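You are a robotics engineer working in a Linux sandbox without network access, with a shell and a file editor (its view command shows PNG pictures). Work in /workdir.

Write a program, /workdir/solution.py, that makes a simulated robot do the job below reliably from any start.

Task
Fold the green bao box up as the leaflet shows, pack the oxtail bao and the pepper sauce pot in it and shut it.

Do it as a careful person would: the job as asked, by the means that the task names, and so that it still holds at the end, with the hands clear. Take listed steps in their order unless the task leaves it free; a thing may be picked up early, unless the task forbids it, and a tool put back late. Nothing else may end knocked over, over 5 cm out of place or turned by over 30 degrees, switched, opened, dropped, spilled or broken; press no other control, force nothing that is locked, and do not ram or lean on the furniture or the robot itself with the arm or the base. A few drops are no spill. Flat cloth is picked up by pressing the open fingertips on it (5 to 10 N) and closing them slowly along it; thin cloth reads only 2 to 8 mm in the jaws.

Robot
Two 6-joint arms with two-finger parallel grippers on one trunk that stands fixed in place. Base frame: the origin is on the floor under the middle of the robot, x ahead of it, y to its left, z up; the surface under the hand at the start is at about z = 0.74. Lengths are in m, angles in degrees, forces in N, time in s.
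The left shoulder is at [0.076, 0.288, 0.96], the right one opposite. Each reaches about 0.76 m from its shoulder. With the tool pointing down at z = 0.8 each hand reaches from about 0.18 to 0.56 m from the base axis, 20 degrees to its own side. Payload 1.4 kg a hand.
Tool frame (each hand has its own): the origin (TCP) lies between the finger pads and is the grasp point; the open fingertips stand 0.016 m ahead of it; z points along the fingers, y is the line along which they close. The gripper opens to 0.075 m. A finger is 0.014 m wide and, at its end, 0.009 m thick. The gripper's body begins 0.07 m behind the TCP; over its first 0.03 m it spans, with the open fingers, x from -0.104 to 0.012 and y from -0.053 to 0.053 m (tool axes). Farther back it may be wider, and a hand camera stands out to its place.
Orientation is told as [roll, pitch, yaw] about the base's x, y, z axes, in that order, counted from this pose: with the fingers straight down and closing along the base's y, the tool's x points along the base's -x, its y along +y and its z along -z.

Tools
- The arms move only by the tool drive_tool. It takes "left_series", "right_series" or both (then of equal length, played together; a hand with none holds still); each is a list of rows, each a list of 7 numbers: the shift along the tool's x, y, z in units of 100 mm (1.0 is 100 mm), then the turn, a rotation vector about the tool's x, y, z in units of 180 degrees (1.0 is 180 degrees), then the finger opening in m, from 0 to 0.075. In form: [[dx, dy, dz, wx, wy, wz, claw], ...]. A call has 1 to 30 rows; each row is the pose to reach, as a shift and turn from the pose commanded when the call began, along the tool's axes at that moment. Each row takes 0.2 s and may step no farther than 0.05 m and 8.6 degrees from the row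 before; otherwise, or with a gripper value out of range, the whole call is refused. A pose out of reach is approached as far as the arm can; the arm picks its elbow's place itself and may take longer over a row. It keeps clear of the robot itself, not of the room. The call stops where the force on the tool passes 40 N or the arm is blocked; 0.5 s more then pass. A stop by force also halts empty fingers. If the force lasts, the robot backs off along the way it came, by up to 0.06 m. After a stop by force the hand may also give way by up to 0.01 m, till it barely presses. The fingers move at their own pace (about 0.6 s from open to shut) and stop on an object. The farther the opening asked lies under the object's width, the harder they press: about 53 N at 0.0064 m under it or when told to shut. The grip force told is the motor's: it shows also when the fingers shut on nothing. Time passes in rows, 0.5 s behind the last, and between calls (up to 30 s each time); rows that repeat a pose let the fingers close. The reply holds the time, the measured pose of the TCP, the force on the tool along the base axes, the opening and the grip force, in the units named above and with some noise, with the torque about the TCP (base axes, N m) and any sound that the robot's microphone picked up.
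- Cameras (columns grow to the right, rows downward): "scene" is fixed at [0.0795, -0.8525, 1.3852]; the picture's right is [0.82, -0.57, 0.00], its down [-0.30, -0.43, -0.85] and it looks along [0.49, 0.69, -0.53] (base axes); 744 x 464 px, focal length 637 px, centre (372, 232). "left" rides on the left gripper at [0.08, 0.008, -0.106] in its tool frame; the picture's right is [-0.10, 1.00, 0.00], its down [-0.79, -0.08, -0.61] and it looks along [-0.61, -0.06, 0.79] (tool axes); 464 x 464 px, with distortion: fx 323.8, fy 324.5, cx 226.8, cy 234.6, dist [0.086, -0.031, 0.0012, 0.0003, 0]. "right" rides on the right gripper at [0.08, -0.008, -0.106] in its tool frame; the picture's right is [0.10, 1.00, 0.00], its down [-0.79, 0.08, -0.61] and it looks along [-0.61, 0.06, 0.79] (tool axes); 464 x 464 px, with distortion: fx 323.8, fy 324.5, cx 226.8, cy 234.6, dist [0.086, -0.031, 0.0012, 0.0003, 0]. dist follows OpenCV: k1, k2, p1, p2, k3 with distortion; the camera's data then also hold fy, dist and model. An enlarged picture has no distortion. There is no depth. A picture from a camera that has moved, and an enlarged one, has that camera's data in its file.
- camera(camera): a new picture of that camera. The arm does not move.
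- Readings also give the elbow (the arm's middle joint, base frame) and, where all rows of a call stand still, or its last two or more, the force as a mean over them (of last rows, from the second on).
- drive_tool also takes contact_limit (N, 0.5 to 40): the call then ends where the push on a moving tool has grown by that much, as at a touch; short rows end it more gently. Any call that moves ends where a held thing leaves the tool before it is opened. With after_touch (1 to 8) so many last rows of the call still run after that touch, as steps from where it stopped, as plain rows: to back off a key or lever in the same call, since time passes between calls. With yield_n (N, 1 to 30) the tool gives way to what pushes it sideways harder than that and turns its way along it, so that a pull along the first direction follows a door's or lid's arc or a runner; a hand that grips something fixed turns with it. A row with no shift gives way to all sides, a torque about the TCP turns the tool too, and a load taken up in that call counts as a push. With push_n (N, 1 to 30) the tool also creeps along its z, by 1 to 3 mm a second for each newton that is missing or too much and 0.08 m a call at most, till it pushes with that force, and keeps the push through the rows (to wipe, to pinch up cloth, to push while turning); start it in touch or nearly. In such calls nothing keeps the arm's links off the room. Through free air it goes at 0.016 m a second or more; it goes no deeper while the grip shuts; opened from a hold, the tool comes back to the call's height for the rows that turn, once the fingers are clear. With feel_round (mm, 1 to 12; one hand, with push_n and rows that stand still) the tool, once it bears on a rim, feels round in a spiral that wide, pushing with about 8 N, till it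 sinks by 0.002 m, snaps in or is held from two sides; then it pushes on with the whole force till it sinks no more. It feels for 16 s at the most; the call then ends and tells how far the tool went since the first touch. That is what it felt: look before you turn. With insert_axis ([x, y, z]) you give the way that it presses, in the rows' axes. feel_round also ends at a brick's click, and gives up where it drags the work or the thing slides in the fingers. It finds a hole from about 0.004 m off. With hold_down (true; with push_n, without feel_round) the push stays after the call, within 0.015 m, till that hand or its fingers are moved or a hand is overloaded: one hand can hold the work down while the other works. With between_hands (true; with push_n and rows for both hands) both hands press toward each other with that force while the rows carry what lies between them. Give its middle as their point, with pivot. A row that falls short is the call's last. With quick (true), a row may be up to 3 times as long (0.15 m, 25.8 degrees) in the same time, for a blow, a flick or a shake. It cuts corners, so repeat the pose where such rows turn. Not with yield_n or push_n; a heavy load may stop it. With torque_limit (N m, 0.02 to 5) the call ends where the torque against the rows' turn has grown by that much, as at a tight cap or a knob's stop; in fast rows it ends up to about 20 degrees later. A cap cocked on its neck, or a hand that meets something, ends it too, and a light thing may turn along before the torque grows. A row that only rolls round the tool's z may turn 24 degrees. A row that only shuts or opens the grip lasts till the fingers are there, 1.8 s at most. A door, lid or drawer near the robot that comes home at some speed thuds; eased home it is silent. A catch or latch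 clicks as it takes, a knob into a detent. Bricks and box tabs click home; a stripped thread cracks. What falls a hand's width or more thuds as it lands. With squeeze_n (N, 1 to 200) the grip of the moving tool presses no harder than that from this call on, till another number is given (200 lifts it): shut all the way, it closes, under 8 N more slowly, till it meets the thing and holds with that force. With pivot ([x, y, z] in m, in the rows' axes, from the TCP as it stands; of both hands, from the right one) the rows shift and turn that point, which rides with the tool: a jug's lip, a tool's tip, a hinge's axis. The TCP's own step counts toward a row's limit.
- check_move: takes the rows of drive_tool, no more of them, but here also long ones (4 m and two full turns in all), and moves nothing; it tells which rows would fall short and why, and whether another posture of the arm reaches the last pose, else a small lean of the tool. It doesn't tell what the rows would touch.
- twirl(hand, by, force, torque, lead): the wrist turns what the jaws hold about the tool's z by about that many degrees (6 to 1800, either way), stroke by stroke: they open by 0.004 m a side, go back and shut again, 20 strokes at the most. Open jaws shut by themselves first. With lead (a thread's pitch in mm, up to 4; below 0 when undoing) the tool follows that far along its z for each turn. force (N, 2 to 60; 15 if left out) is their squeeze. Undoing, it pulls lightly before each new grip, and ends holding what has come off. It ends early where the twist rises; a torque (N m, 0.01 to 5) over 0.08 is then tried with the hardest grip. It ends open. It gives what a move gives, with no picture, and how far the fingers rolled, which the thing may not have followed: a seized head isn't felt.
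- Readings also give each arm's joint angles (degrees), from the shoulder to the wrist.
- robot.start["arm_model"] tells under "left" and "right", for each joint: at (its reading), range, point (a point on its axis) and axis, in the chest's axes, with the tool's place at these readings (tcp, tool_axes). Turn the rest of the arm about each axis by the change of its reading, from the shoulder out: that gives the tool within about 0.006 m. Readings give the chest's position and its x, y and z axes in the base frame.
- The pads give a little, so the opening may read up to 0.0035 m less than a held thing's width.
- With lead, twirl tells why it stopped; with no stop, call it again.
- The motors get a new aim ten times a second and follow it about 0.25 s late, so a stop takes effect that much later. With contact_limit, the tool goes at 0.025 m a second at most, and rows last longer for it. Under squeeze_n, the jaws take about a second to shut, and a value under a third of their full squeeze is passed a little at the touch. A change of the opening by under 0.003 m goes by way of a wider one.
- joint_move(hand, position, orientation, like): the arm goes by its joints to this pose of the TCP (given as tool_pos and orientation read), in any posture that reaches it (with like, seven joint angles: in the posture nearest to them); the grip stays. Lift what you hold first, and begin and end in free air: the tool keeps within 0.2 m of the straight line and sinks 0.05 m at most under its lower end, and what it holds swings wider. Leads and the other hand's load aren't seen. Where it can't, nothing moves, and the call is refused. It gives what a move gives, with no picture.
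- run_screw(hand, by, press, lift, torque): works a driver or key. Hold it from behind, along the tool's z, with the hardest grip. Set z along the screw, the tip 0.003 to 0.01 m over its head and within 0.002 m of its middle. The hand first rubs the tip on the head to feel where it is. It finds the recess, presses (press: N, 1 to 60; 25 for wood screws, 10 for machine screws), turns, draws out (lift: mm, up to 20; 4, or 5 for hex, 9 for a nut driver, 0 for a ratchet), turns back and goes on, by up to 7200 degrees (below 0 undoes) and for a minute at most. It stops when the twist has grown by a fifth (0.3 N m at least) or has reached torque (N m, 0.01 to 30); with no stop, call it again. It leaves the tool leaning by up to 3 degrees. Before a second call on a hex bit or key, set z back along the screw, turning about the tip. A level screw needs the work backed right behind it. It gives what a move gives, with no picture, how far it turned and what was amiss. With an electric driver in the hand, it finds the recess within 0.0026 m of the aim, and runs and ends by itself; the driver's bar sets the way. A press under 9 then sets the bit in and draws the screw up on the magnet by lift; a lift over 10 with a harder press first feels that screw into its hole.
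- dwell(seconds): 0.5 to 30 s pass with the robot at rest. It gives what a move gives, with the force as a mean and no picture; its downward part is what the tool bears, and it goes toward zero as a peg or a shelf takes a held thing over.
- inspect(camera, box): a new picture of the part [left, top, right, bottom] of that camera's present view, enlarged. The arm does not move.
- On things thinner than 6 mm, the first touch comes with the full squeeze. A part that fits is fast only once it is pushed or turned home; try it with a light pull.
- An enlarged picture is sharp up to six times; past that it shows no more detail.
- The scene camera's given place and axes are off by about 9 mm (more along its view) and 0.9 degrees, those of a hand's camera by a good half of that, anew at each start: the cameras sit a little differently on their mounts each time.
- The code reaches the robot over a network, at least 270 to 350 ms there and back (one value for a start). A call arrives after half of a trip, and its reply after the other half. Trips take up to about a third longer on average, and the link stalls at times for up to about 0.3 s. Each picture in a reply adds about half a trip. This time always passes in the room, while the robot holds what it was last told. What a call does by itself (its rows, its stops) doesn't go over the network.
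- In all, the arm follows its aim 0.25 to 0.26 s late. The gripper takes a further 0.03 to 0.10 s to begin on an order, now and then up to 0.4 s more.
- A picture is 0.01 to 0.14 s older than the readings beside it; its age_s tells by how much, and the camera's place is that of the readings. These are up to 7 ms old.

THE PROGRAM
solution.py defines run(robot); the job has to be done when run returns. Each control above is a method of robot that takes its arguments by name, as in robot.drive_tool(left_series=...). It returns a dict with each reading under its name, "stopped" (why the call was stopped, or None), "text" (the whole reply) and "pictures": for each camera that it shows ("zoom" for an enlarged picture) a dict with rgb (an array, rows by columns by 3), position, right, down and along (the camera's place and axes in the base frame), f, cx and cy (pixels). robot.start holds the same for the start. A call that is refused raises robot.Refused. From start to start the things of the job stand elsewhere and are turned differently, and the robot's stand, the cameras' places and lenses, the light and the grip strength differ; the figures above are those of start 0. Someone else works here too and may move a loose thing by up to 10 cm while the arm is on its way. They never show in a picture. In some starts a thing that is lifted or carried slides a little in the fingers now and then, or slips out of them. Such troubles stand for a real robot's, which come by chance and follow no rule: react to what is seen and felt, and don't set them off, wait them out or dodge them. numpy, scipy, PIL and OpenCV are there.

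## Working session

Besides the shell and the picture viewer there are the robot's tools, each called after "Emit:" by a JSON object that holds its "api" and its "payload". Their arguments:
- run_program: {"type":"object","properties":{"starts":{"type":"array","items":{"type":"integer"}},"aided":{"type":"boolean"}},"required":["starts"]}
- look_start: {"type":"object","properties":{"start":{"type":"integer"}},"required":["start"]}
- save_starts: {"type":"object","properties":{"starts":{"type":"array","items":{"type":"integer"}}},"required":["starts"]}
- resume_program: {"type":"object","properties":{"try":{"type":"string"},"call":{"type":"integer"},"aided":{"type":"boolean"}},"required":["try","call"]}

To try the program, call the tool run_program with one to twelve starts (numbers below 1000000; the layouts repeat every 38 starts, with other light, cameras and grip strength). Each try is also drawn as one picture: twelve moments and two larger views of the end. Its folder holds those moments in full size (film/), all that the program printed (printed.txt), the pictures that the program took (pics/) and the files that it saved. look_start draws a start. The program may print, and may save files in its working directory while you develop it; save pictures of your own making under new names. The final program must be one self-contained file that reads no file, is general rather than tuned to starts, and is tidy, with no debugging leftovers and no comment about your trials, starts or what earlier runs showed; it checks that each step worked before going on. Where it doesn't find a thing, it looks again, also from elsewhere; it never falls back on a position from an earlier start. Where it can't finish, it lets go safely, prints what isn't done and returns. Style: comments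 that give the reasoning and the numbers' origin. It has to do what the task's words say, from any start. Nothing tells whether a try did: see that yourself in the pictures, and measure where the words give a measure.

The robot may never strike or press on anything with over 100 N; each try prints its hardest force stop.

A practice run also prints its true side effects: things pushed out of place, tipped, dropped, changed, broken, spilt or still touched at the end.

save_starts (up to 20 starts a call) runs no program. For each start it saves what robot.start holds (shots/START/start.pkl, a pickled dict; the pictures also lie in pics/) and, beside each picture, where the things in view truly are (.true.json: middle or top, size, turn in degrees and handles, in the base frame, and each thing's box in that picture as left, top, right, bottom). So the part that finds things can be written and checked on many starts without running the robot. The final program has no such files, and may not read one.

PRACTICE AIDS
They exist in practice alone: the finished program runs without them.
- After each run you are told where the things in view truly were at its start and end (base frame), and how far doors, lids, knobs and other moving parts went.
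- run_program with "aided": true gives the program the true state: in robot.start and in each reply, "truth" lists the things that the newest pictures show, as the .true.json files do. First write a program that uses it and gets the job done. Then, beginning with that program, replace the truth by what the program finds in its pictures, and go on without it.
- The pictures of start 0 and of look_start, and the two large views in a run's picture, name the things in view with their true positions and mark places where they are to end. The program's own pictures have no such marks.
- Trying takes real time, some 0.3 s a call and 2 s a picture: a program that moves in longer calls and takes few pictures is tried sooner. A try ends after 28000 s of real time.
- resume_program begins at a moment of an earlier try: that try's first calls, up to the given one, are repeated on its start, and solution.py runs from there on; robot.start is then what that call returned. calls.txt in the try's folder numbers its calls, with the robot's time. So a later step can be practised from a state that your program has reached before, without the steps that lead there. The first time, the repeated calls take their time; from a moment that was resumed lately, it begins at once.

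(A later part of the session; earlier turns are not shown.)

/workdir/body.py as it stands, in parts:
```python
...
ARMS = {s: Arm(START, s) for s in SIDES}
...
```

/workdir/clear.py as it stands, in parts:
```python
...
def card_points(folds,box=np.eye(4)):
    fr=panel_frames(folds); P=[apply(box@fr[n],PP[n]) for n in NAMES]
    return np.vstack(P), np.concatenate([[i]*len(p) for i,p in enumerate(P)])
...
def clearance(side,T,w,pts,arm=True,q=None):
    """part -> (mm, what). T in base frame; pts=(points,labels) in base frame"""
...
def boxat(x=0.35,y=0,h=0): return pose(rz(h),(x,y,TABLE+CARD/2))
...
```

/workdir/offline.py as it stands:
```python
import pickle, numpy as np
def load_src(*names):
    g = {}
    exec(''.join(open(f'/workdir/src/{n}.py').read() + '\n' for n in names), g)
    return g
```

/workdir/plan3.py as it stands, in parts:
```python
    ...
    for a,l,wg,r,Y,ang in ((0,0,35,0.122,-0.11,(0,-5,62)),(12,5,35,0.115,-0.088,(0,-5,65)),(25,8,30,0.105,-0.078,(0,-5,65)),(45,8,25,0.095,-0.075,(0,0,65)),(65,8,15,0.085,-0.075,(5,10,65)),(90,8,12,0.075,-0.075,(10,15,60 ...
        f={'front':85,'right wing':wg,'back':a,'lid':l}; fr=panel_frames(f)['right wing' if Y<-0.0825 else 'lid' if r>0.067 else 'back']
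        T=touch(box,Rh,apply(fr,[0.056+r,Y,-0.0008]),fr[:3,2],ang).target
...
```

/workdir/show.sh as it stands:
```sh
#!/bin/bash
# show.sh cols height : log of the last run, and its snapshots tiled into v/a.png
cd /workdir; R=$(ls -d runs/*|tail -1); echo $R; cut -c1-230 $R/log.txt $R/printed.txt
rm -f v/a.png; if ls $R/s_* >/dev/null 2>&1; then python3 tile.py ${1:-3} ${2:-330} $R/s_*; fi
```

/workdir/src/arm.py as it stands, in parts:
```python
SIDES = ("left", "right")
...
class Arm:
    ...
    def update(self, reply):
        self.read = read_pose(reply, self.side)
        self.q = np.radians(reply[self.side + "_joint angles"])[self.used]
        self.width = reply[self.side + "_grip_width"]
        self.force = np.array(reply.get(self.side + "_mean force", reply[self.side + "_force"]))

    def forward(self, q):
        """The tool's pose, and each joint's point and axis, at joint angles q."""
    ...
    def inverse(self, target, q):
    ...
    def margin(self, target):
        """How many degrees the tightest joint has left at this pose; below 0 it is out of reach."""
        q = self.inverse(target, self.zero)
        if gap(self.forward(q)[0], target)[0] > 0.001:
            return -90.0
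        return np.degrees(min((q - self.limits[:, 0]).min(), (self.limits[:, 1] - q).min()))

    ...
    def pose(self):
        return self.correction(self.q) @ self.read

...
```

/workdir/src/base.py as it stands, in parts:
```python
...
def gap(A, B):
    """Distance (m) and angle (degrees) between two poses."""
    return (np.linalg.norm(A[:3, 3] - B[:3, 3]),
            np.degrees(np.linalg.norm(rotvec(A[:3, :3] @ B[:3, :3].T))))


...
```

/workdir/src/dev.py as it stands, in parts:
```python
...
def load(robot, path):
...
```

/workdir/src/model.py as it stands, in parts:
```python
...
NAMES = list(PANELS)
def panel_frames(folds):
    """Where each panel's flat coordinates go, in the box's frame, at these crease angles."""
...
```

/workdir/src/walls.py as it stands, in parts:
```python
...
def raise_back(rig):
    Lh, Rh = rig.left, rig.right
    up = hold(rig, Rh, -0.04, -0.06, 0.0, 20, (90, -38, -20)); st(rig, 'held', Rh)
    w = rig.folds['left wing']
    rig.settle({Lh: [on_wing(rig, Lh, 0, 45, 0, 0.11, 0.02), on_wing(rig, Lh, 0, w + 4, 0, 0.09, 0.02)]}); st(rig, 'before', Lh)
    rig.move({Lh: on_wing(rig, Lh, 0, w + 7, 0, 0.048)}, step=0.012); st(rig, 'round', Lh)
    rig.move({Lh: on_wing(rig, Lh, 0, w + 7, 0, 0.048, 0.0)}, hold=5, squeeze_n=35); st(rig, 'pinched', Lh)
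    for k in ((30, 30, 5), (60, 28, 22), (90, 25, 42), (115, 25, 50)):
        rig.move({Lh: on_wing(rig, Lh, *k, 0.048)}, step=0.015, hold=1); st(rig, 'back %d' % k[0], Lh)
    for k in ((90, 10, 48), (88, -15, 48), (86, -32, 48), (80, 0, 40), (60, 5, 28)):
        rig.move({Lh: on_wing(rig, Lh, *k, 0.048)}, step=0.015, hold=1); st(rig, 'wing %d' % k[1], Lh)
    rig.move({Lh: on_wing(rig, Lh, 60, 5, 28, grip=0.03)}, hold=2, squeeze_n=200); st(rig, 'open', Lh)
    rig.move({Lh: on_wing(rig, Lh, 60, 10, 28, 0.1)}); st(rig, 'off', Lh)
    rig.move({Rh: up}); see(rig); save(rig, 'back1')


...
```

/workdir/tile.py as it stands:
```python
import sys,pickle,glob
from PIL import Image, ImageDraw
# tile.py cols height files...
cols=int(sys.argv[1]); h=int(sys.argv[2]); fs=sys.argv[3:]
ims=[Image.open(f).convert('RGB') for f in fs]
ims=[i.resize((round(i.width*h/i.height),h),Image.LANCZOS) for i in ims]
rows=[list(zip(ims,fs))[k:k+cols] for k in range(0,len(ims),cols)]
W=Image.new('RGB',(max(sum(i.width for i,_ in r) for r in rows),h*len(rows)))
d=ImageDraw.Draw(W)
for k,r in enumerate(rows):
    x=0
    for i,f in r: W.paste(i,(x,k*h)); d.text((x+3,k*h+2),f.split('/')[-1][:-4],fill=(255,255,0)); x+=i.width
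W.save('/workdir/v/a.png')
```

Emit:
{"api": "resume_program", "payload": {"try": "051_start0", "call": 236, "aided": true}}

```text
start 0: the program ran to its end; ended at 700 s after 61 calls; force stops 0; side effects: none; picture: runs/066_start0/film.png
truly, at the start (base frame, m): green bao box middle [0.37, -0.074, 0.741], turned -84.0 degrees; oxtail bao middle [0.436, 0.278, 0.761], turned 51.0 degrees; green bao box inside top [0.374, -0.074, 0.742], turned -84.0 degrees; pepper sauce pot middle [0.504, -0.331, 0.756], turned -177.0 degrees; green bao box left wall top middle [0.354, 0.085, 0.741], turned to 0.0 degrees (shut 90.0, open 0.0); green bao box left outer wall middle [0.358, 0.049, 0.741], turned to -0.0 degrees (shut 90.0, open 0.0); green bao box left inner wall middle [0.351, 0.12, 0.741], turned to 0.0 degrees (shut 90.0, open 0.0); green bao box left front ear middle [0.272, 0.029, 0.741], turned to -0.0 degrees (shut 90.0, open 0.0); green bao box left back ear middle [0.446, 0.047, 0.741], turned to 0.0 degrees (shut 90.0, open 0.0); green bao box right wall top middle [0.387, -0.234, 0.741], turned to 0.0 degrees (shut 90.0, open 0.0); green bao box right inner wall middle [0.39, -0.269, 0.741], turned to 0.0 degrees (shut 90.0, open 0.0); green bao box right outer wall middle [0.383, -0.198, 0.741], turned to -0.0 degrees (shut 90.0, open 0.0); green bao box right front ear middle [0.294, -0.196, 0.741], turned to -0.0 degrees (shut 90.0, open 0.0); green bao box front wall middle [0.282, -0.083, 0.741], turned to 0.0 degrees (shut 90.0, open 0.0); green bao box right back ear middle [0.469, -0.178, 0.741], turned to 0.0 degrees (shut 90.0, open 0.0); green bao box back wall middle [0.46, -0.065, 0.741], turned to -0.0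 degrees (shut 90.0, open 0.0)
truly, at the end (base frame, m): green bao box middle [0.41, -0.001, 0.741], turned -88.0 degrees; oxtail bao middle [0.418, 0.5, 0.761], turned 50.0 degrees; green bao box inside top [0.414, 0.0, 0.742], turned -88.0 degrees; pepper sauce pot middle [0.362, -0.425, 0.756], turned -177.0 degrees; green bao box right lid wing middle [0.481, -0.106, 0.863], turned to 1.2 degrees (shut 90.0, open 0.0); green bao box left lid wing middle [0.473, 0.109, 0.863], turned to 2.1 degrees (shut 90.0, open 0.0); green bao box right wall top middle [0.413, -0.089, 0.808], turned to 86.4 degrees (shut 90.0, open 0.0); green bao box left wall top middle [0.408, 0.088, 0.808], turned to 85.3 degrees (shut 90.0, open 0.0); green bao box right outer wall middle [0.413, -0.092, 0.775], turned to 89.6 degrees (shut 90.0, open 0.0); green bao box left outer wall middle [0.407, 0.09, 0.775], turned to 89.6 degrees (shut 90.0, open 0.0); green bao box right front ear middle [0.379, -0.09, 0.775], turned to 89.5 degrees (shut 90.0, open 0.0); green bao box left front ear middle [0.373, 0.087, 0.775], turned to 89.5 degrees (shut 90.0, open 0.0); green bao box left inner wall middle [0.408, 0.085, 0.775], turned to 94.1 degrees (shut 90.0, open 0.0); green bao box right back ear middle [0.448, -0.088, 0.775], turned to 89.5 degrees (shut 90.0, open 0.0); green bao box left back ear middle [0.442, 0.089, 0.775], turned to 89.5 degrees (shut 90.0, open 0.0); green bao box lid middle [0.478, 0.002, 0.862], turned to 0.7 degrees (shut 90.0, open 0.0)
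truly, parts that move: green bao box left wall top turns from 90 (shut) to 0 (open) degrees: 0 at the start, 0 to 87.3 on the way, 85.3 at the end; green bao box left outer wall turns from 90 (shut) to 0 (open) degrees: -0 at the start, -3.8 to 90.4 on the way, 89.6 at the end; green bao box left inner wall turns from 90 (shut) to 0 (open) degrees: 0 at the start, 0 to 129.7 on the way, 94.1 at the end; green bao box left front ear turns from 90 (shut) to 0 (open) degrees: -0 at the start, -0 to 90 on the way, 89.5 at the end; green bao box left back ear turns from 90 (shut) to 0 (open) degrees: 0 at the start, 0 to 90 on the way, 89.5 at the end; green bao box right wall top turns from 90 (shut) to 0 (open) degrees: 0 at the start, 0 to 86.4 on the way, 86.4 at the end; green bao box right inner wall turns from 90 (shut) to 0 (open) degrees: 0 at the start, 0 to 129 on the way, 93 at the end; green bao box right outer wall turns from 90 (shut) to 0 (open) degrees: -0 at the start, -1.9 to 90.4 on the way, 89.6 at the end
```

```bash
cd /workdir && ./show.sh 1 600 | tail -32
```

```text
runs/066_start0
resume left off by [0.0004, 0.3455]
resume right off by [0.0014, 0.4178]
   #266 drive_tool None {'heard': 'click, click'}
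#268 astride l [13, 87, 16] F [0, 0, 1] w 13.7 0.0 bw=89 fw=84 lbe=90 lfe=90 liw=93 low=90 lwt=86 rbe=88 rfe=89 box [409, 0] 1.9
#269 down l [8, 89, 3] F [-5, 1, 18] w 13.6 0.1 bw=89 fw=84 lbe=90 lfe=90 liw=93 low=90 lwt=86 rbe=88 rfe=89 box [409, 0] 1.9
#271 one side bw=89 fw=84 lbe=90 lfe=90 liw=93 low=90 lwt=86 rbe=88 rfe=88 box [409, 0] 2.0
== saved one at call 271
#275 caught r [4, -233, 16] F [1, -2, -1] w 0.0 40.7 bw=89 fw=84 rbe=73 rfe=88 riw=4 row=3 rwt=4 box [409, 0] 1.9
#276 carried r [2, -192, 67] F [0, -5, 2] w 0.0 40.8 bw=89 fw=84 rbe=73 rfe=88 riw=46 row=-2 rwt=24 box [409, 0] 2.2 TILT 1
#277 let go r [3, -235, 66] F [1, 0, 0] w 0.0 40.7 bw=89 fw=84 rbe=73 rfe=88 riw=18 rwt=6 box [409, 0] 2.2
#279 raised r [17, -114, 68] F [-1, -2, 2] w 39.8 0.0 bw=84 fw=84 rbe=86 rfe=88 riw=80 row=66 rwt=27 box [409, 0] 2.0
#280 left r [7, -249, 85] F [-4, 1, -1] w 0.1 36.6 bw=84 fw=84 rbe=86 rfe=88 riw=41 row=30 rwt=11 box [409, 0] 2.0
#282 nudged r [67, -89, 97] F [2, -1, -1] w 0.1 36.5 bw=86 fw=84 l=4 rbe=74 rfe=88 riw=41 row=20 rwt=11 box [410, 0] 2.0
#283 shut l [8, 89, 4] F [-3, 2, 16] w 5.5 52.8 bw=86 fw=84 l=3 rbe=74 rfe=88 riw=40 row=21 rwt=11 box [409, 0] 1.6
#284 off r [-7, -213, 133] F [5, -2, 0] w 0.1 36.3 bw=86 fw=84 rbe=74 rfe=88 riw=40 row=21 rwt=11 box [409, 0] 1.7
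#287 rolled r [15, -74, 36] F [0, 1, 1] w 39.2 0.5 bw=84 fw=84 rbe=89 rfe=89 riw=120 row=88 rwt=11 box [409, 0] 1.9
#288 low r [31, -85, 17] F [-3, -1, 3] w 14.1 1.4 bw=84 fw=84 rbe=90 rfe=90 riw=129 row=90 rwt=11 box [410, 0] 2.2
#289 shut r [32, -89, 16] F [-1, 1, 2] w 6.2 4.3 bw=84 fw=84 rbe=90 rfe=90 riw=125 row=90 rwt=11 box [410, 0] 2.1
#290 down r [32, -90, 11] F [-3, -1, 14] w 6.3 5.8 bw=84 fw=84 rbe=90 rfe=90 riw=123 row=90 rwt=11 box [410, 0] 2.1
#291 down r [31, -91, 8] F [-2, 0, 20] w 6.3 6.6 bw=84 fw=84 rbe=90 rfe=90 riw=95 row=90 rwt=11 box [410, 0] 2.1
   #292 drive_tool None {'heard': 'click, click'}
#292 down r [30, -92, 6] F [-2, -1, 24] w 6.3 6.6 bw=84 fw=84 rbe=90 rfe=90 riw=93 row=90 rwt=11 box [410, 0] 2.1
#293 open r [36, -76, 22] F [-1, -1, -1] w 30.3 0.1 bw=84 fw=84 rbe=90 rfe=90 riw=93 row=90 rwt=11 box [410, 0] 1.9
#296 both bw=84 fw=84 lbe=90 lfe=90 liw=94 llw=2 low=90 lwt=85 rbe=90 rfe=90 riw=93 row=90 rwt=86 box [410, -1] 1.9
== saved both at call 297
```

View /workdir/v/a.png

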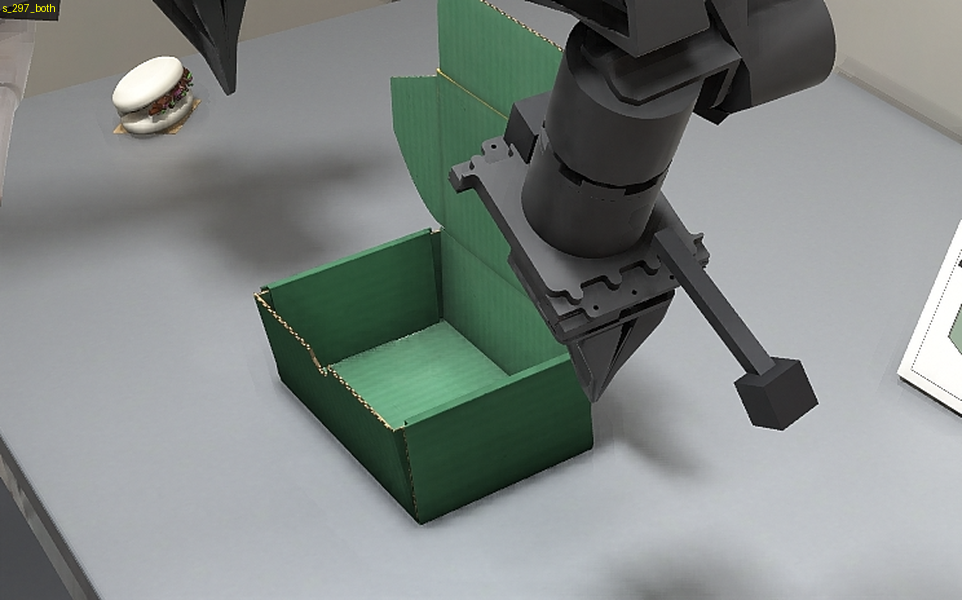

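```bash
cd /workdir && cat body.py clear.py plan6.py
```

```text
"""offline collision model + drawing"""
from offline import *
globals().update(load_src('base','model','vision0','arm','calib','fold'))
from scipy.spatial import ConvexHull
np.set_printoptions(precision=3,suppress=True,linewidth=200)
START = pickle.load(open('/workdir/shots/0/start.pkl','rb'))
ARMS = {s: Arm(START, s) for s in SIDES}
def boxv(x0,x1,y0,y1,z0,z1): return np.array([[x,y,z] for x in (x0,x1) for y in (y0,y1) for z in (z0,z1)])
def cyl(a,b,r,n=10):
    a,b=np.array(a,float),np.array(b,float); d=unit(b-a); u=unit(np.cross(d,[.3,.5,.8])); v=np.cross(d,u)
    t=np.arange(n)*2*np.pi/n; c=r*(np.outer(np.cos(t),u)+np.outer(np.sin(t),v))
    return np.r_[a+c,b+c]
def hand_parts(side,w):
    P={}
    for s in (1,-1):
        P['finger%+d'%s]=np.array([[x,s*(w/2+y),0.016] for x in (-.007,.007) for y in (0,.009)]+[[x,s*(w/2+y),-0.058] for x in (-.074,.007) for y in (0,.022)])
    h=max(0.042,w/2+0.022)
    P['body']=boxv(-.100,.012,-h,h,-.09,-.058)
    P['motor']=cyl((-.044,0,-.09),(-.044,0,-.2),.031)
    cy=0.008 if side=='left' else -0.008
    P['camera']=boxv(.066,.102,cy-.014,cy+.014,-.128,-.092)
    P['stalk']=cyl((-.02,0,-.12),(.08,cy,-.112),.006,4)
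    return P
def arm_parts(arm,q):
    T,p,ax=arm.forward(q); P={}
    c=apply(T,[-.044,0,0]); z=T[:3,2]; foot=c+z*((p[4]-c)@z); out=unit(p[4]-foot)
    P['j6']=cyl(foot+out*.03,foot+out*.088,.031)
    P['j5']=cyl(p[3]-ax[3]*.037,p[3]+ax[3]*.037,.033)
    P['link']=cyl(p[3],foot+out*.04,.028)
    f=unit(p[3]-p[2]); up=np.cross(f,ax[2]); up*=np.sign(up@(p[2]-p[1]))
    P['fore']=cyl(p[2]+up*.05+f*.02,p[3],.036)
    P['elbow']=cyl(p[2]-ax[2]*.045,p[2]+ax[2]*.045,.04)
    P['upper']=cyl(p[1],p[2],.036)
    return P
def all_parts(side,T,w,q=None):
    a=ARMS[side]; q=a.inverse(T,a.zero) if q is None else q
    P={n:apply(T,v) for n,v in hand_parts(side,w).items()}; P.update(arm_parts(a,q)); return P
def draw_parts(im,P,proj,col):
    for v in P.values():
        cv2.polylines(im,[cv2.convexHull(np.round(proj(v)).astype(np.int32))],True,col,1,cv2.LINE_AA)
if __name__=='__main__':
    ims=[]
    for k in (0,12,3):
        st=pickle.load(open(f'shots/{k}/start.pkl','rb')); v=View(st['pictures']['scene']); im=cv2.resize(v.rgb[...,::-1],None,fx=2,fy=2,interpolation=cv2.INTER_CUBIC)
        im=np.clip(255*(im/255.)**.6,0,255).astype(np.uint8)
        for s in SIDES:
            a=Arm(st,s); P={n:apply(a.read,x) for n,x in hand_parts(s,a.width).items()}; P.update(arm_parts(a,a.q))
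            draw_parts(im,P,lambda X:v.pixels(apply(inv(v.told),X))*2+.5,(0,0,255) if s=='right' else (255,0,0))
        ims.append(im[:620,:900] if k!=3 else im[300:920,300:1200])
    cv2.imwrite('v/a.png',np.hstack(ims[::2]))
"""offline clearance of hand/arm against the card, table and other arm"""
from body import *
def panel_points(step=0.005):
    out={}
    for i,n in enumerate(NAMES):
        o=PANELS[n][3]; lo,hi=o.min(0),o.max(0)
        g=np.array([[x,y] for x in np.arange(lo[0]+step/2,hi[0],step*1.6) for y in np.arange(lo[1]+step/2,hi[1],step*1.6)]).reshape(-1,2)
        g=g[inside(o,g)] if len(g) else g
        out[n]=np.r_[np.c_[g,np.zeros(len(g))],RIM_POINT[RIM_PANEL==i],np.c_[o,np.zeros(len(o))]]
    return out
PP=panel_points()
def card_points(folds,box=np.eye(4)):
    fr=panel_frames(folds); P=[apply(box@fr[n],PP[n]) for n in NAMES]
    return np.vstack(P), np.concatenate([[i]*len(p) for i,p in enumerate(P)])
_H={}
def hulls(side,w,cut=0.015):
    key=(side,round(w,4),cut)
    if key not in _H:
        P=hand_parts(side,w)
        for k in ('finger+1','finger-1'):
            v=P[k].copy(); t=cut/0.074
            v[:4]=v[:4]+(v[4:]-v[:4])*t; P['tip'+k[-2:]]=np.r_[P[k][:4],v[:4]]; P[k]=v
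        _H[key]={n:(np.unique(np.round(ConvexHull(v).equations,6),axis=0),v) for n,v in P.items()}
    return _H[key]
def sd(eq,Q): return (Q@eq[:,:3].T+eq[:,3]).max(1)
def clearance(side,T,w,pts,arm=True,q=None):
    """part -> (mm, what). T in base frame; pts=(points,labels) in base frame"""
    P,lab=pts; Q=apply(inv(T),P); out={}
    for n,(eq,v) in hulls(side,w).items():
        d=sd(eq,Q); k=d.argmin(); z=apply(T,v)[:,2].min()-TABLE
        out[n]=(d[k]*1000-.8,NAMES[lab[k]]) if d[k]<z else (z*1000,'table')
    if arm:
        a=ARMS[side]; q=a.inverse(T,a.zero) if q is None else q
        for n,v in arm_parts(a,q).items():
            if n in('elbow','upper'): continue
            d=sd(ConvexHull(v).equations,P); k=d.argmin(); z=v[:,2].min()-TABLE
            out[n]=(d[k]*1000-.8,NAMES[lab[k]]) if d[k]<z else (z*1000,'table')
    return out
def worst(c,names=None):
    n=min((k for k in c if (k in names if names else not k.startswith(('tip','finger')))),key=lambda k:c[k][0]); return '%s-%s %.0f'%(n,c[n][1],c[n][0])
def report(side,T,w,folds,box,tag=''):
    c=clearance(side,T,w,card_points(folds,box))
    print(tag,'| m %.0f |'%ARMS[side].margin(T),worst(c,('tip+1','tip-1')),'|',worst(c,('finger+1','finger-1')),'|',worst(c))
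def dense(v,n=3):
    h=ConvexHull(v); out=[v]
    for s in h.simplices:
        for a,b in ((0,1),(1,2),(0,2)): out.append(v[s[a]]+np.linspace(0,1,n+2)[1:-1,None]*(v[s[b]]-v[s[a]]))
    return np.vstack(out)
def between(Tl,wl,Tr,wr):
    A=all_parts('left',Tl,wl); B=all_parts('right',Tr,wr); best=(1,'')
    EA={n:ConvexHull(v).equations for n,v in A.items()}; EB={n:ConvexHull(v).equations for n,v in B.items()}
    DA={n:dense(v) for n,v in A.items()}; DB={n:dense(v) for n,v in B.items()}
    for a in A:
        for b in B:
            d=min(sd(EA[a],DB[b]).min(),sd(EB[b],DA[a]).min())
            if d<best[0]: best=(d,a+'-'+b)
    return '%s %.0f'%(best[1],best[0]*1000)
def boxat(x=0.35,y=0,h=0): return pose(rz(h),(x,y,TABLE+CARD/2))
def sketch(items,folds,box,size=420,span=0.56):
    """three orthographic views; items=[(side,T,w)]"""
    ims=[]; fr=panel_frames(folds); c=box[:3,3]
    for R,o in ((np.array([[0,-1,0],[-1,0,0]]),[0.03,0,0]),(np.array([[0,-1,0],[0,0,-1]]),[0,0,0.2]),(np.array([[1,0,0],[0,0,-1]]),[0,0,0.2])):
        im=np.full((size,size,3),255,np.uint8); pr=lambda X:(X-c-o)@R.T*size/span+size/2
        for n in NAMES:
            cv2.polylines(im,[np.round(pr(apply(box@fr[n],np.c_[PANELS[n][3],np.zeros(len(PANELS[n][3]))]))).astype(np.int32)],True,(0,140,0),1,cv2.LINE_AA)
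        for s,T,w in items: draw_parts(im,{k:v for k,v in all_parts(s,T,w).items() if k not in('elbow','upper','fore')},pr,(0,0,220) if s=='right' else (220,0,0))
        ims.append(im)
    return np.hstack(ims)
from clear import *
globals().update(load_src('base','model','vision0','arm','calib','fold','ears'))
class R: pass
rig=R(); rig.box=boxat(0.40,0,0)
Lh,Rh=ARMS['left'],ARMS['right']
folds={'front':90,'back':90,'left front ear':90,'left back ear':90,'right front ear':90,'right back ear':90}
for p in (-35,-40):
    Rm=grasp_axes(Lh,0,p,0); T=rig.box@pose(Rm,np.array([0.013,0.0886,0.018])-Rm[:,2]*TIP)
    report('left',T,0.04,folds,rig.box,'hold %d'%p)
    print([between(T,0.002,roll_aim(rig,Rh,*k).target,k[2]) for k in ROLL_PATH[3:]])
```

```bash
cd /workdir && cat > plan7.py <<'EOF'
from clear import *
BOXED={'front':85,'back':86}
for s in SIDES:
    BOXED.update({s+' front ear':90,s+' back ear':90,s+' outer':90,s+' top':90,s+' inner':90})
def inplane(z,flip):
    z=np.r_[z,0.0]; y=np.array([0,0,flip*1.0]); return np.array([np.cross(y,z),y,z]).T
def wing_pose(box,arm,folds,psi,flip,u,v):
    s=arm.sign; z=-np.array([np.sin(np.radians(psi)),s*np.cos(np.radians(psi))])
    return box@panel_frames(folds)[arm.side+' wing']@pose(inplane(z,flip*s),(0.1229+u,s*(0.0825+v),0))
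def tuck_pose(box,arm,folds,psi,flip,d,y):
    s=arm.sign; z=-np.array([np.sin(np.radians(psi)),s*np.cos(np.radians(psi))])
    return box@panel_frames(folds)['tuck']@pose(inplane(z,flip*s),(0.2324+d,s*y,0))
def brief(side,T,w,folds,box,skip):
    P,lab=card_points(folds,box); keep=np.array([NAMES[i]!=skip for i in range(len(NAMES))])[lab]
    c=clearance(side,T,w,(P[keep],lab[keep])); n=min(c,key=lambda k:c[k][0])
    return 'm%.0f %s-%s %.0f'%(ARMS[side].margin(T),n,c[n][1].replace('left ','').replace('right ',''),c[n][0])
if __name__=='__main__':
  box=boxat(0.41,0,0); arm=ARMS['right']
  print('wing')
  for flip in (1,-1):
    for psi in (0,20,40,60,80,100):
        row=[]
        for phi in (0,50,90,120,150):
            f=dict(BOXED); f['right wing']=phi
            T=wing_pose(box,arm,f,psi,flip,0.072,0.044); row.append(brief('right',T,0.002,f,box,'right wing'))
        print(flip,'camx',np.round(T[:3,0],1),psi,' | '.join(row))
  print('tuck')
  for flip in (1,-1):
    for psi in (-20,0,20,40,60,90):
        row=[]
        for tau,th in ((0,0),(50,0),(95,0),(95,25),(90,50)):
            f=dict(BOXED); f.update({'right wing':85,'left wing':85,'tuck':tau,'lid':th})
            T=tuck_pose(box,arm,f,psi,flip,0.035,0.062); row.append(brief('right',T,0.002,f,box,'tuck'))
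        print(flip,psi,' | '.join(row))
EOF
python3 plan7.py
```

```text
wing
1 camx [0.1 0.  1. ] 0 m-42 j6-table 7 | m-63 body-outer 17 | m-66 body-outer -16 | m-32 body-front -11 | m-90 j6-front -19
1 camx [ 0.2 -0.3  0.9] 20 m18 tip+1-lid 21 | m-55 tip+1-lid 21 | m-86 body-front 12 | m15 body-front 5 | m-90 tip-1-lid 3
1 camx [ 0.4 -0.6  0.7] 40 m24 tip+1-lid 20 | m-49 tip+1-lid 20 | m-96 tip+1-lid 20 | m16 tip-1-lid 13 | m-90 tip-1-lid 3
1 camx [ 0.5 -0.8  0.5] 60 m20 tip+1-lid 22 | m-46 tip+1-lid 22 | m-99 tip+1-lid 22 | m13 tip-1-lid 14 | m-2 body-tuck -3
1 camx [ 0.5 -0.9  0.1] 80 m14 camera-tuck 6 | m-45 camera-tuck 4 | m-97 camera-tuck 5 | m8 camera-tuck 11 | m5 body-tuck -11
1 camx [ 0.5 -0.9 -0.2] 100 m7 camera-tuck -7 | m-47 stalk-tuck 6 | m-92 stalk-tuck 10 | m1 body-tuck -2 | m7 body-tuck -15
-1 camx [-0.1  0.  -1. ] 0 m-1 tip+1-lid 27 | m-3 tip+1-lid 27 | m7 camera-front 13 | m5 camera-front -6 | m-90 tip+1-lid 4
-1 camx [-0.2  0.3 -0.9] 20 m18 tip+1-lid 24 | m31 tip+1-lid 24 | m39 tip+1-lid 24 | m23 tip+1-lid 14 | m-90 body-tuck -1
-1 camx [-0.4  0.6 -0.7] 40 m37 tip+1-lid 25 | m50 tip+1-lid 25 | m57 tip+1-lid 25 | m43 body-tuck 6 | m-15 body-tuck -13
-1 camx [-0.5  0.8 -0.5] 60 m27 body-tuck 4 | m57 body-tuck 1 | m52 body-tuck -6 | m32 body-tuck -15 | m1 body-tuck -17
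-1 camx [-0.5  0.9 -0.1] 80 m15 body-tuck -16 | m26 body-tuck -16 | m24 body-tuck -17 | m17 body-tuck -16 | m7 body-tuck -16
-1 camx [-0.5  0.9  0.2] 100 m-2 motor-tuck -21 | m-90 body-tuck -17 | m-90 body-tuck -16 | m-4 body-tuck -16 | m8 body-tuck -17
tuck
1 -20 m-27 finger-1-wing -9 | m-121 finger-1-lid -9 | m-90 finger-1-lid -9 | m3 finger-1-lid -9 | m12 finger-1-wing -9
1 0 m-66 finger-1-wing -1 | m-16 finger-1-wing -5 | m8 finger-1-wing -8 | m8 finger-1-wing -8 | m-3 finger-1-wing -8
1 20 m3 finger+1-lid 8 | m13 finger-1-wing 3 | m6 finger-1-wing -7 | m-26 finger-1-wing -7 | m-51 finger-1-wing -5
1 40 m11 finger+1-lid 17 | m16 finger-1-wing 10 | m-4 finger-1-wing -4 | m-44 finger-1-wing -4 | m-67 camera-table -12
1 60 m10 tip+1-lid 16 | m13 finger-1-wing 15 | m-11 finger-1-wing -2 | m-56 finger-1-wing -2 | m-76 j5-table -48
1 90 m-13 tip+1-lid 18 | m2 tip-1-wing 17 | m-11 finger-1-wing 1 | m-66 finger-1-wing 1 | m-83 j5-table -94
-1 -20 m-46 finger+1-lid 18 | m-85 finger+1-wing 9 | m-44 finger+1-wing -6 | m4 finger+1-wing -6 | m-8 finger+1-wing -4
-1 0 m8 finger+1-lid 27 | m9 finger+1-wing 14 | m-32 finger+1-wing -4 | m-20 finger+1-wing -4 | m-106 finger+1-wing -2
-1 20 m21 tip+1-lid 18 | m32 tip+1-lid 18 | m-8 finger+1-wing -2 | m-42 finger+1-wing -2 | m-41 j6-table -45
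-1 40 m30 tip+1-lid 13 | m43 tip+1-lid 13 | m-12 finger+1-wing -1 | m-53 finger+1-wing -1 | m-69 j6-table -74
-1 60 m10 tip+1-lid 12 | m50 tip+1-lid 12 | m-10 finger+1-wing 2 | m-55 finger+1-wing 2 | m-70 j5-table -79
-1 90 m-90 tip+1-lid 18 | m57 tip+1-wing 14 | m1 tip+1-wing 13 | m-55 j5-table 2 | m-57 j6-table -69
```

```bash
cd /workdir && cat src/f1.py src/vision0.py; python3 - <<'EOF'
import json
t=json.load(open('/workdir/shots/0/pics/000_scene.true.json')) if __import__('os').path.exists('/workdir/shots/0/pics/000_scene.true.json') else None
import glob
print(glob.glob('/workdir/shots/0/*'), glob.glob('/workdir/shots/0/pics/*'))
for x in (t if isinstance(t,list) else t.get('things',t))[:4]: print(x)
EOF
```

```text
def run(robot):
    rig = Rig(Spy(robot)); Lh, Rh = rig.left, rig.right; rig.gauge = np.eye(4)
    v = View(robot.start['pictures']['scene']); rig.scene = (v, v.told); t0 = truth(robot.start)
    box = survey(rig, true_box(robot.start))
    rest(rig, Lh, Rh)
    rig.robot.camera(camera='scene'); rig.gauge = box @ inv(true_box(rig.robot.last)); t0.update(truth(rig.robot.last))
    b, p = t0['oxtail bao'], t0['pepper sauce pot']
    shift(rig, Lh, apply(rig.gauge, b['centre']), (b['yaw'] + 90) % 180 - 90, (0.42, 0.50), 0.008)
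    shift(rig, Rh, apply(rig.gauge, p['centre']), 0, (0.36, -0.43), 0.008)
    rest(rig, Lh, Rh)
    goal = pose(rz(20), (0.375, 0, box[2, 3]))
    for _ in range(3):
        d, a = gap(tbox(rig), goal)
        if d < 0.01 and a < 3: break
        drag(rig, Rh, tbox(rig), goal)
    box = survey(rig, tbox(rig))
    rest(rig, Lh, Rh)
    rig.robot.camera(camera='scene'); rig.gauge = box @ inv(true_box(rig.robot.last)); L(rig.gauge)
    st(rig, 'ready', Lh, Rh)
    save(rig, 'cal')
from scipy.optimize import least_squares
FLAT = panel_frames({})
_out = first_hit(FLAT, np.array([0, 0, 1.0]), RIM_POINT + RIM_NORMAL * 0.004)[1] < 0
P0 = RIM_POINT[_out] + [0, 0, CARD / 2]; N0 = RIM_NORMAL[_out]; T0 = np.cross([0, 0, 1], N0)
def fit_flat(v, C, reaches=(45, 25, 12, 6, 3, 3)):
    C0 = C.copy(); x = np.zeros(6)
    dark = ((v.light < 90) & (v.green < 0.12 * v.light + 4)).astype(np.uint8)
    dark = cv2.morphologyEx(dark, cv2.MORPH_OPEN, np.ones((3, 3)))
    v.blocked = cv2.dilate(dark, np.ones((7, 7))).astype(np.float32)
    cam = lambda x: C0 @ pose(rot(x[3:]), x[:3])
    for reach in reaches:
        W = inv(cam(x)); uv = v.pixels(apply(W, P0)); t = v.pixels(apply(W, P0 + T0 * 1e-3)) - uv; o = v.pixels(apply(W, P0 + N0 * 1e-3)) - uv
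        n = np.c_[t[:, 1], -t[:, 0]]; n /= np.linalg.norm(n, axis=1)[:, None] + 1e-9; n *= np.sign((n * o).sum(1))[:, None]
        s = np.arange(-reach - 2, reach + 2.01, 0.5)
        line = uv[:, None] + n[:, None] * s[None, :, None]
        g = v.sample(v.green, line); b = v.sample(v.blocked, line, 1.0)
        d = g[:, :-4] - g[:, 4:]; d[np.isnan(d) | (b[:, 2:-2] > 0)] = 0; s = s[2:-2]
        k = np.argmax(d * (1 - 0.4 * (s / reach) ** 2), 1); k = np.clip(k, 2, len(s) - 3); i = np.arange(len(k))
        w = np.maximum(d[i[:, None], k[:, None] + np.arange(-2, 3)] - 0.6 * d[i, k][:, None], 0) + 1e-9
        off = (w * s[k[:, None] + np.arange(-2, 3)]).sum(1) / w.sum(1)
        ok = d[i, k] > 8
        tgt = (uv * n).sum(1) + off
        f = lambda x: np.r_[((v.pixels(apply(inv(cam(x)), P0[ok])) * n[ok]).sum(1) - tgt[ok]), x[:3] / 0.01 * reach * 0.2, x[3:] / 0.06 * reach * 0.2]
        r = least_squares(f, x, loss='cauchy', f_scale=max(0.5, reach / 6), x_scale=[.01] * 3 + [.05] * 3); x = r.x
    return cam(x), int((np.abs(r.fun[:-6]) < 1).sum())
['/workdir/shots/0/start.pkl', '/workdir/shots/0/pics'] ['/workdir/shots/0/pics/000_scene.png', '/workdir/shots/0/pics/000_left.json', '/workdir/shots/0/pics/000_left.png', '/workdir/shots/0/pics/000_scene.json', '/workdir/shots/0/pics/000_scene.true.json', '/workdir/shots/0/pics/000_right.true.json', '/workdir/shots/0/pics/000_right.png', '/workdir/shots/0/pics/000_left.true.json', '/workdir/shots/0/pics/000_right.json']
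{'name': 'green bao box', 'centre': [0.37, -0.074, 0.741], 'size': [0.181, 0.112, 0.002], 'yaw': -84.0, 'tilt': 0, 'foot_top_z': [0.74, 0.742], 'box': [173, 264, 293, 346]}
{'name': 'oxtail bao', 'centre': [0.436, 0.278, 0.761], 'size': [0.081, 0.053, 0.042], 'yaw': 51.0, 'tilt': 0, 'foot_top_z': [0.74, 0.782], 'box': [166, 181, 199, 212]}
{'name': 'green bao box inside', 'top': [0.374, -0.074, 0.742], 'size': [0.142, 0.086], 'yaw': -84.0}
{'name': 'pepper sauce pot', 'centre': [0.504, -0.331, 0.756], 'size': [0.05, 0.05, 0.033], 'yaw': -177.0, 'tilt': 0, 'foot_top_z': [0.74, 0.773], 'box': [378, 327, 413, 364]}
```

```bash
cd /workdir && cat > plan8.py <<'EOF'
from plan7 import *
arm=ARMS['right']
def worstm(box,psi,flip,angles,lean=0):
    q=arm.zero; out=[]
    for a in angles:
        f=dict(BOXED); f.update({'tuck':a-lean,'lid':lean if a>0 else 0})
        T=tuck_pose(box,arm,f,psi,flip,0.035,0.062); q=arm.inverse(T,q)
        ok=gap(arm.forward(q)[0],T)[0]<1e-3
        m=np.degrees(np.minimum(q-arm.limits[:,0],arm.limits[:,1]-q)); out.append('%d:j%d %.0f'%(a,m.argmin()+1,m.min() if ok else -99))
    return out,np.round(np.degrees(q))
for x,y,h in ((0.41,0,0),(0.41,0,25),(0.41,0,-25),(0.36,0,0),(0.47,0,0),(0.41,0.08,0)):
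    box=boxat(x,y,h); print(x,y,h)
    for flip in (1,-1):
        for psi in (0,20,40):
            print('  ',flip,psi,*worstm(box,psi,flip,(0,30,60,90,110,130)))
EOF
python3 plan8.py
```

```text
0.41 0 0
   1 0 ['0:j6 -66', '30:j6 -36', '60:j6 -6', '90:j5 8', '110:j5 8', '130:j5 8'] [ 10.  49. 112. -71.  10.  54.]
   1 20 ['0:j6 3', '30:j6 8', '60:j6 16', '90:j4 11', '110:j4 -8', '130:j4 -24'] [  10.   58.  119. -112.   29.   78.]
   1 40 ['0:j6 11', '30:j6 12', '60:j6 18', '90:j4 3', '110:j4 -23', '130:j4 -41'] [  14.   65.  125. -129.   52.   80.]
   -1 0 ['0:j5 8', '30:j5 9', '60:j5 9', '90:j4 3', '110:j4 -1', '130:j6 -8'] [  11.   54.  128.  -91.   11. -126.]
   -1 20 ['0:j5 21', '30:j5 28', '60:j5 34', '90:j4 -1', '110:j4 -24', '130:j4 -38'] [  17.   67.  129. -126.   35. -108.]
   -1 40 ['0:j4 30', '30:j5 51', '60:j3 35', '90:j4 -3', '110:j4 -33', '130:j4 -48'] [  27.   74.  127. -136.   63. -107.]
0.41 0 25
   1 0 ['0:j4 -99', '30:j4 -99', '60:j4 -99', '90:j4 -99', '110:j4 -99', '130:j4 -99'] [  14.  102.   -3.  171.   11. -126.]
   1 20 ['0:j4 -99', '30:j4 -22', '60:j3 -50', '90:j3 -73', '110:j3 -61', '130:j3 -39'] [ 12. 133. -37. -80.  12. 129.]
   1 40 ['0:j4 -99', '30:j3 -44', '60:j3 -78', '90:j3 -91', '110:j3 -84', '130:j3 -67'] [ 13. 152. -65. -45.  31. 104.]
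   -1 0 ['0:j4 -99', '30:j6 -99', '60:j6 -118', '90:j6 -148', '110:j6 -168', '130:j6 -99'] [  12.  110.   -6.  167.   13. -306.]
   -1 20 ['0:j4 -99', '30:j3 -38', '60:j3 -77', '90:j3 -99', '110:j3 -87', '130:j3 -64'] [ 14. 154. -62. -68.  13. -59.]
   -1 40 ['0:j4 -99', '30:j3 -55', '60:j3 -95', '90:j3 -111', '110:j3 -103', '130:j3 -82'] [ 19. 169. -80. -40.  35. -84.]
0.41 0 -25
   1 0 ['0:j6 -66', '30:j6 -36', '60:j6 -6', '90:j4 -1', '110:j4 -1', '130:j4 -0'] [ 11.  39. 139. -88.  36.  54.]
   1 20 ['0:j6 -39', '30:j6 -19', '60:j6 3', '90:j4 -7', '110:j4 -22', '130:j4 -33'] [  16.   52.  145. -121.   58.   63.]
   1 40 ['0:j6 -23', '30:j6 -14', '60:j6 3', '90:j4 -10', '110:j4 -37', '130:j4 -53'] [  25.   66.  143. -141.   84.   63.]
   -1 0 ['0:j4 18', '30:j4 12', '60:j4 1', '90:j4 -12', '110:j4 -19', '130:j4 -23'] [  19.   52.  148. -111.   45. -126.]
   -1 20 ['0:j5 40', '30:j3 34', '60:j3 21', '90:j4 -12', '110:j4 -33', '130:j4 -44'] [  30.   66.  144. -132.   72. -120.]
   -1 40 ['0:j5 52', '30:j3 48', '60:j3 29', '90:j4 -5', '110:j4 -36', '130:j4 -52'] [  41.   74.  133. -140.   99. -123.]
0.36 0 0
   1 0 ['0:j6 -66', '30:j6 -36', '60:j6 -6', '90:j4 8', '110:j5 9', '130:j5 9'] [ 11.  44. 125. -79.  11.  54.]
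   1 20 ['0:j6 -0', '30:j6 6', '60:j6 15', '90:j4 2', '110:j4 -17', '130:j4 -33'] [  11.   56.  132. -121.   30.   76.]
   1 40 ['0:j6 9', '30:j6 10', '60:j6 17', '90:j4 -6', '110:j4 -33', '130:j4 -51'] [  16.   66.  136. -139.   54.   78.]
   -1 0 ['0:j5 9', '30:j5 10', '60:j4 7', '90:j4 -5', '110:j4 -11', '130:j4 -13'] [  13.   52.  139. -101.   13. -126.]
   -1 20 ['0:j5 22', '30:j5 30', '60:j3 25', '90:j4 -10', '110:j4 -34', '130:j4 -48'] [  20.   68.  139. -136.   38. -109.]
   -1 40 ['0:j4 39', '30:j3 52', '60:j3 25', '90:j4 -12', '110:j4 -44', '130:j4 -58'] [  32.   76.  136. -146.   68. -109.]
0.47 0 0
   1 0 ['0:j6 -66', '30:j6 -36', '60:j6 -6', '90:j5 6', '110:j5 6', '130:j5 6'] [  8.  57.  93. -60.   8.  54.]
   1 20 ['0:j6 6', '30:j6 10', '60:j6 18', '90:j4 21', '110:j4 2', '130:j4 -13'] [   9.   64.  102. -101.   27.   79.]
   1 40 ['0:j6 13', '30:j6 14', '60:j6 19', '90:j4 13', '110:j4 -12', '130:j4 -29'] [  12.   68.  110. -117.   50.   81.]
   -1 0 ['0:j5 6', '30:j5 7', '60:j5 8', '90:j5 8', '110:j5 8', '130:j6 -8'] [  10.   58.  112.  -80.   10. -126.]
   -1 20 ['0:j5 20', '30:j5 26', '60:j5 31', '90:j4 9', '110:j4 -12', '130:j4 -26'] [  15.   68.  115. -114.   33. -106.]
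   -1 40 ['0:j4 9', '30:j5 49', '60:j6 42', '90:j4 6', '110:j4 -21', '130:j4 -37'] [  22.   74.  114. -125.   59. -105.]
0.41 0.08 0
   1 0 ['0:j6 -66', '30:j6 -36', '60:j6 -6', '90:j5 18', '110:j5 18', '130:j5 18'] [ 20.  51. 105. -67.  20.  54.]
   1 20 ['0:j6 -19', '30:j6 -6', '60:j6 9', '90:j4 14', '110:j4 -1', '130:j4 -13'] [  21.   58.  115. -101.   39.   70.]
   1 40 ['0:j6 -3', '30:j6 2', '60:j6 12', '90:j4 8', '110:j4 -15', '130:j4 -31'] [  26.   65.  119. -119.   63.   73.]
   -1 0 ['0:j5 18', '30:j5 20', '60:j4 17', '90:j4 7', '110:j4 3', '130:j6 -8'] [  23.   55.  121.  -86.   23. -126.]
   -1 20 ['0:j5 27', '30:j5 37', '60:j4 39', '90:j4 4', '110:j4 -14', '130:j4 -26'] [  30.   66.  122. -114.   47. -113.]
   -1 40 ['0:j4 36', '30:j5 58', '60:j3 45', '90:j4 5', '110:j4 -22', '130:j4 -36'] [  38.   73.  118. -124.   74. -112.]
```

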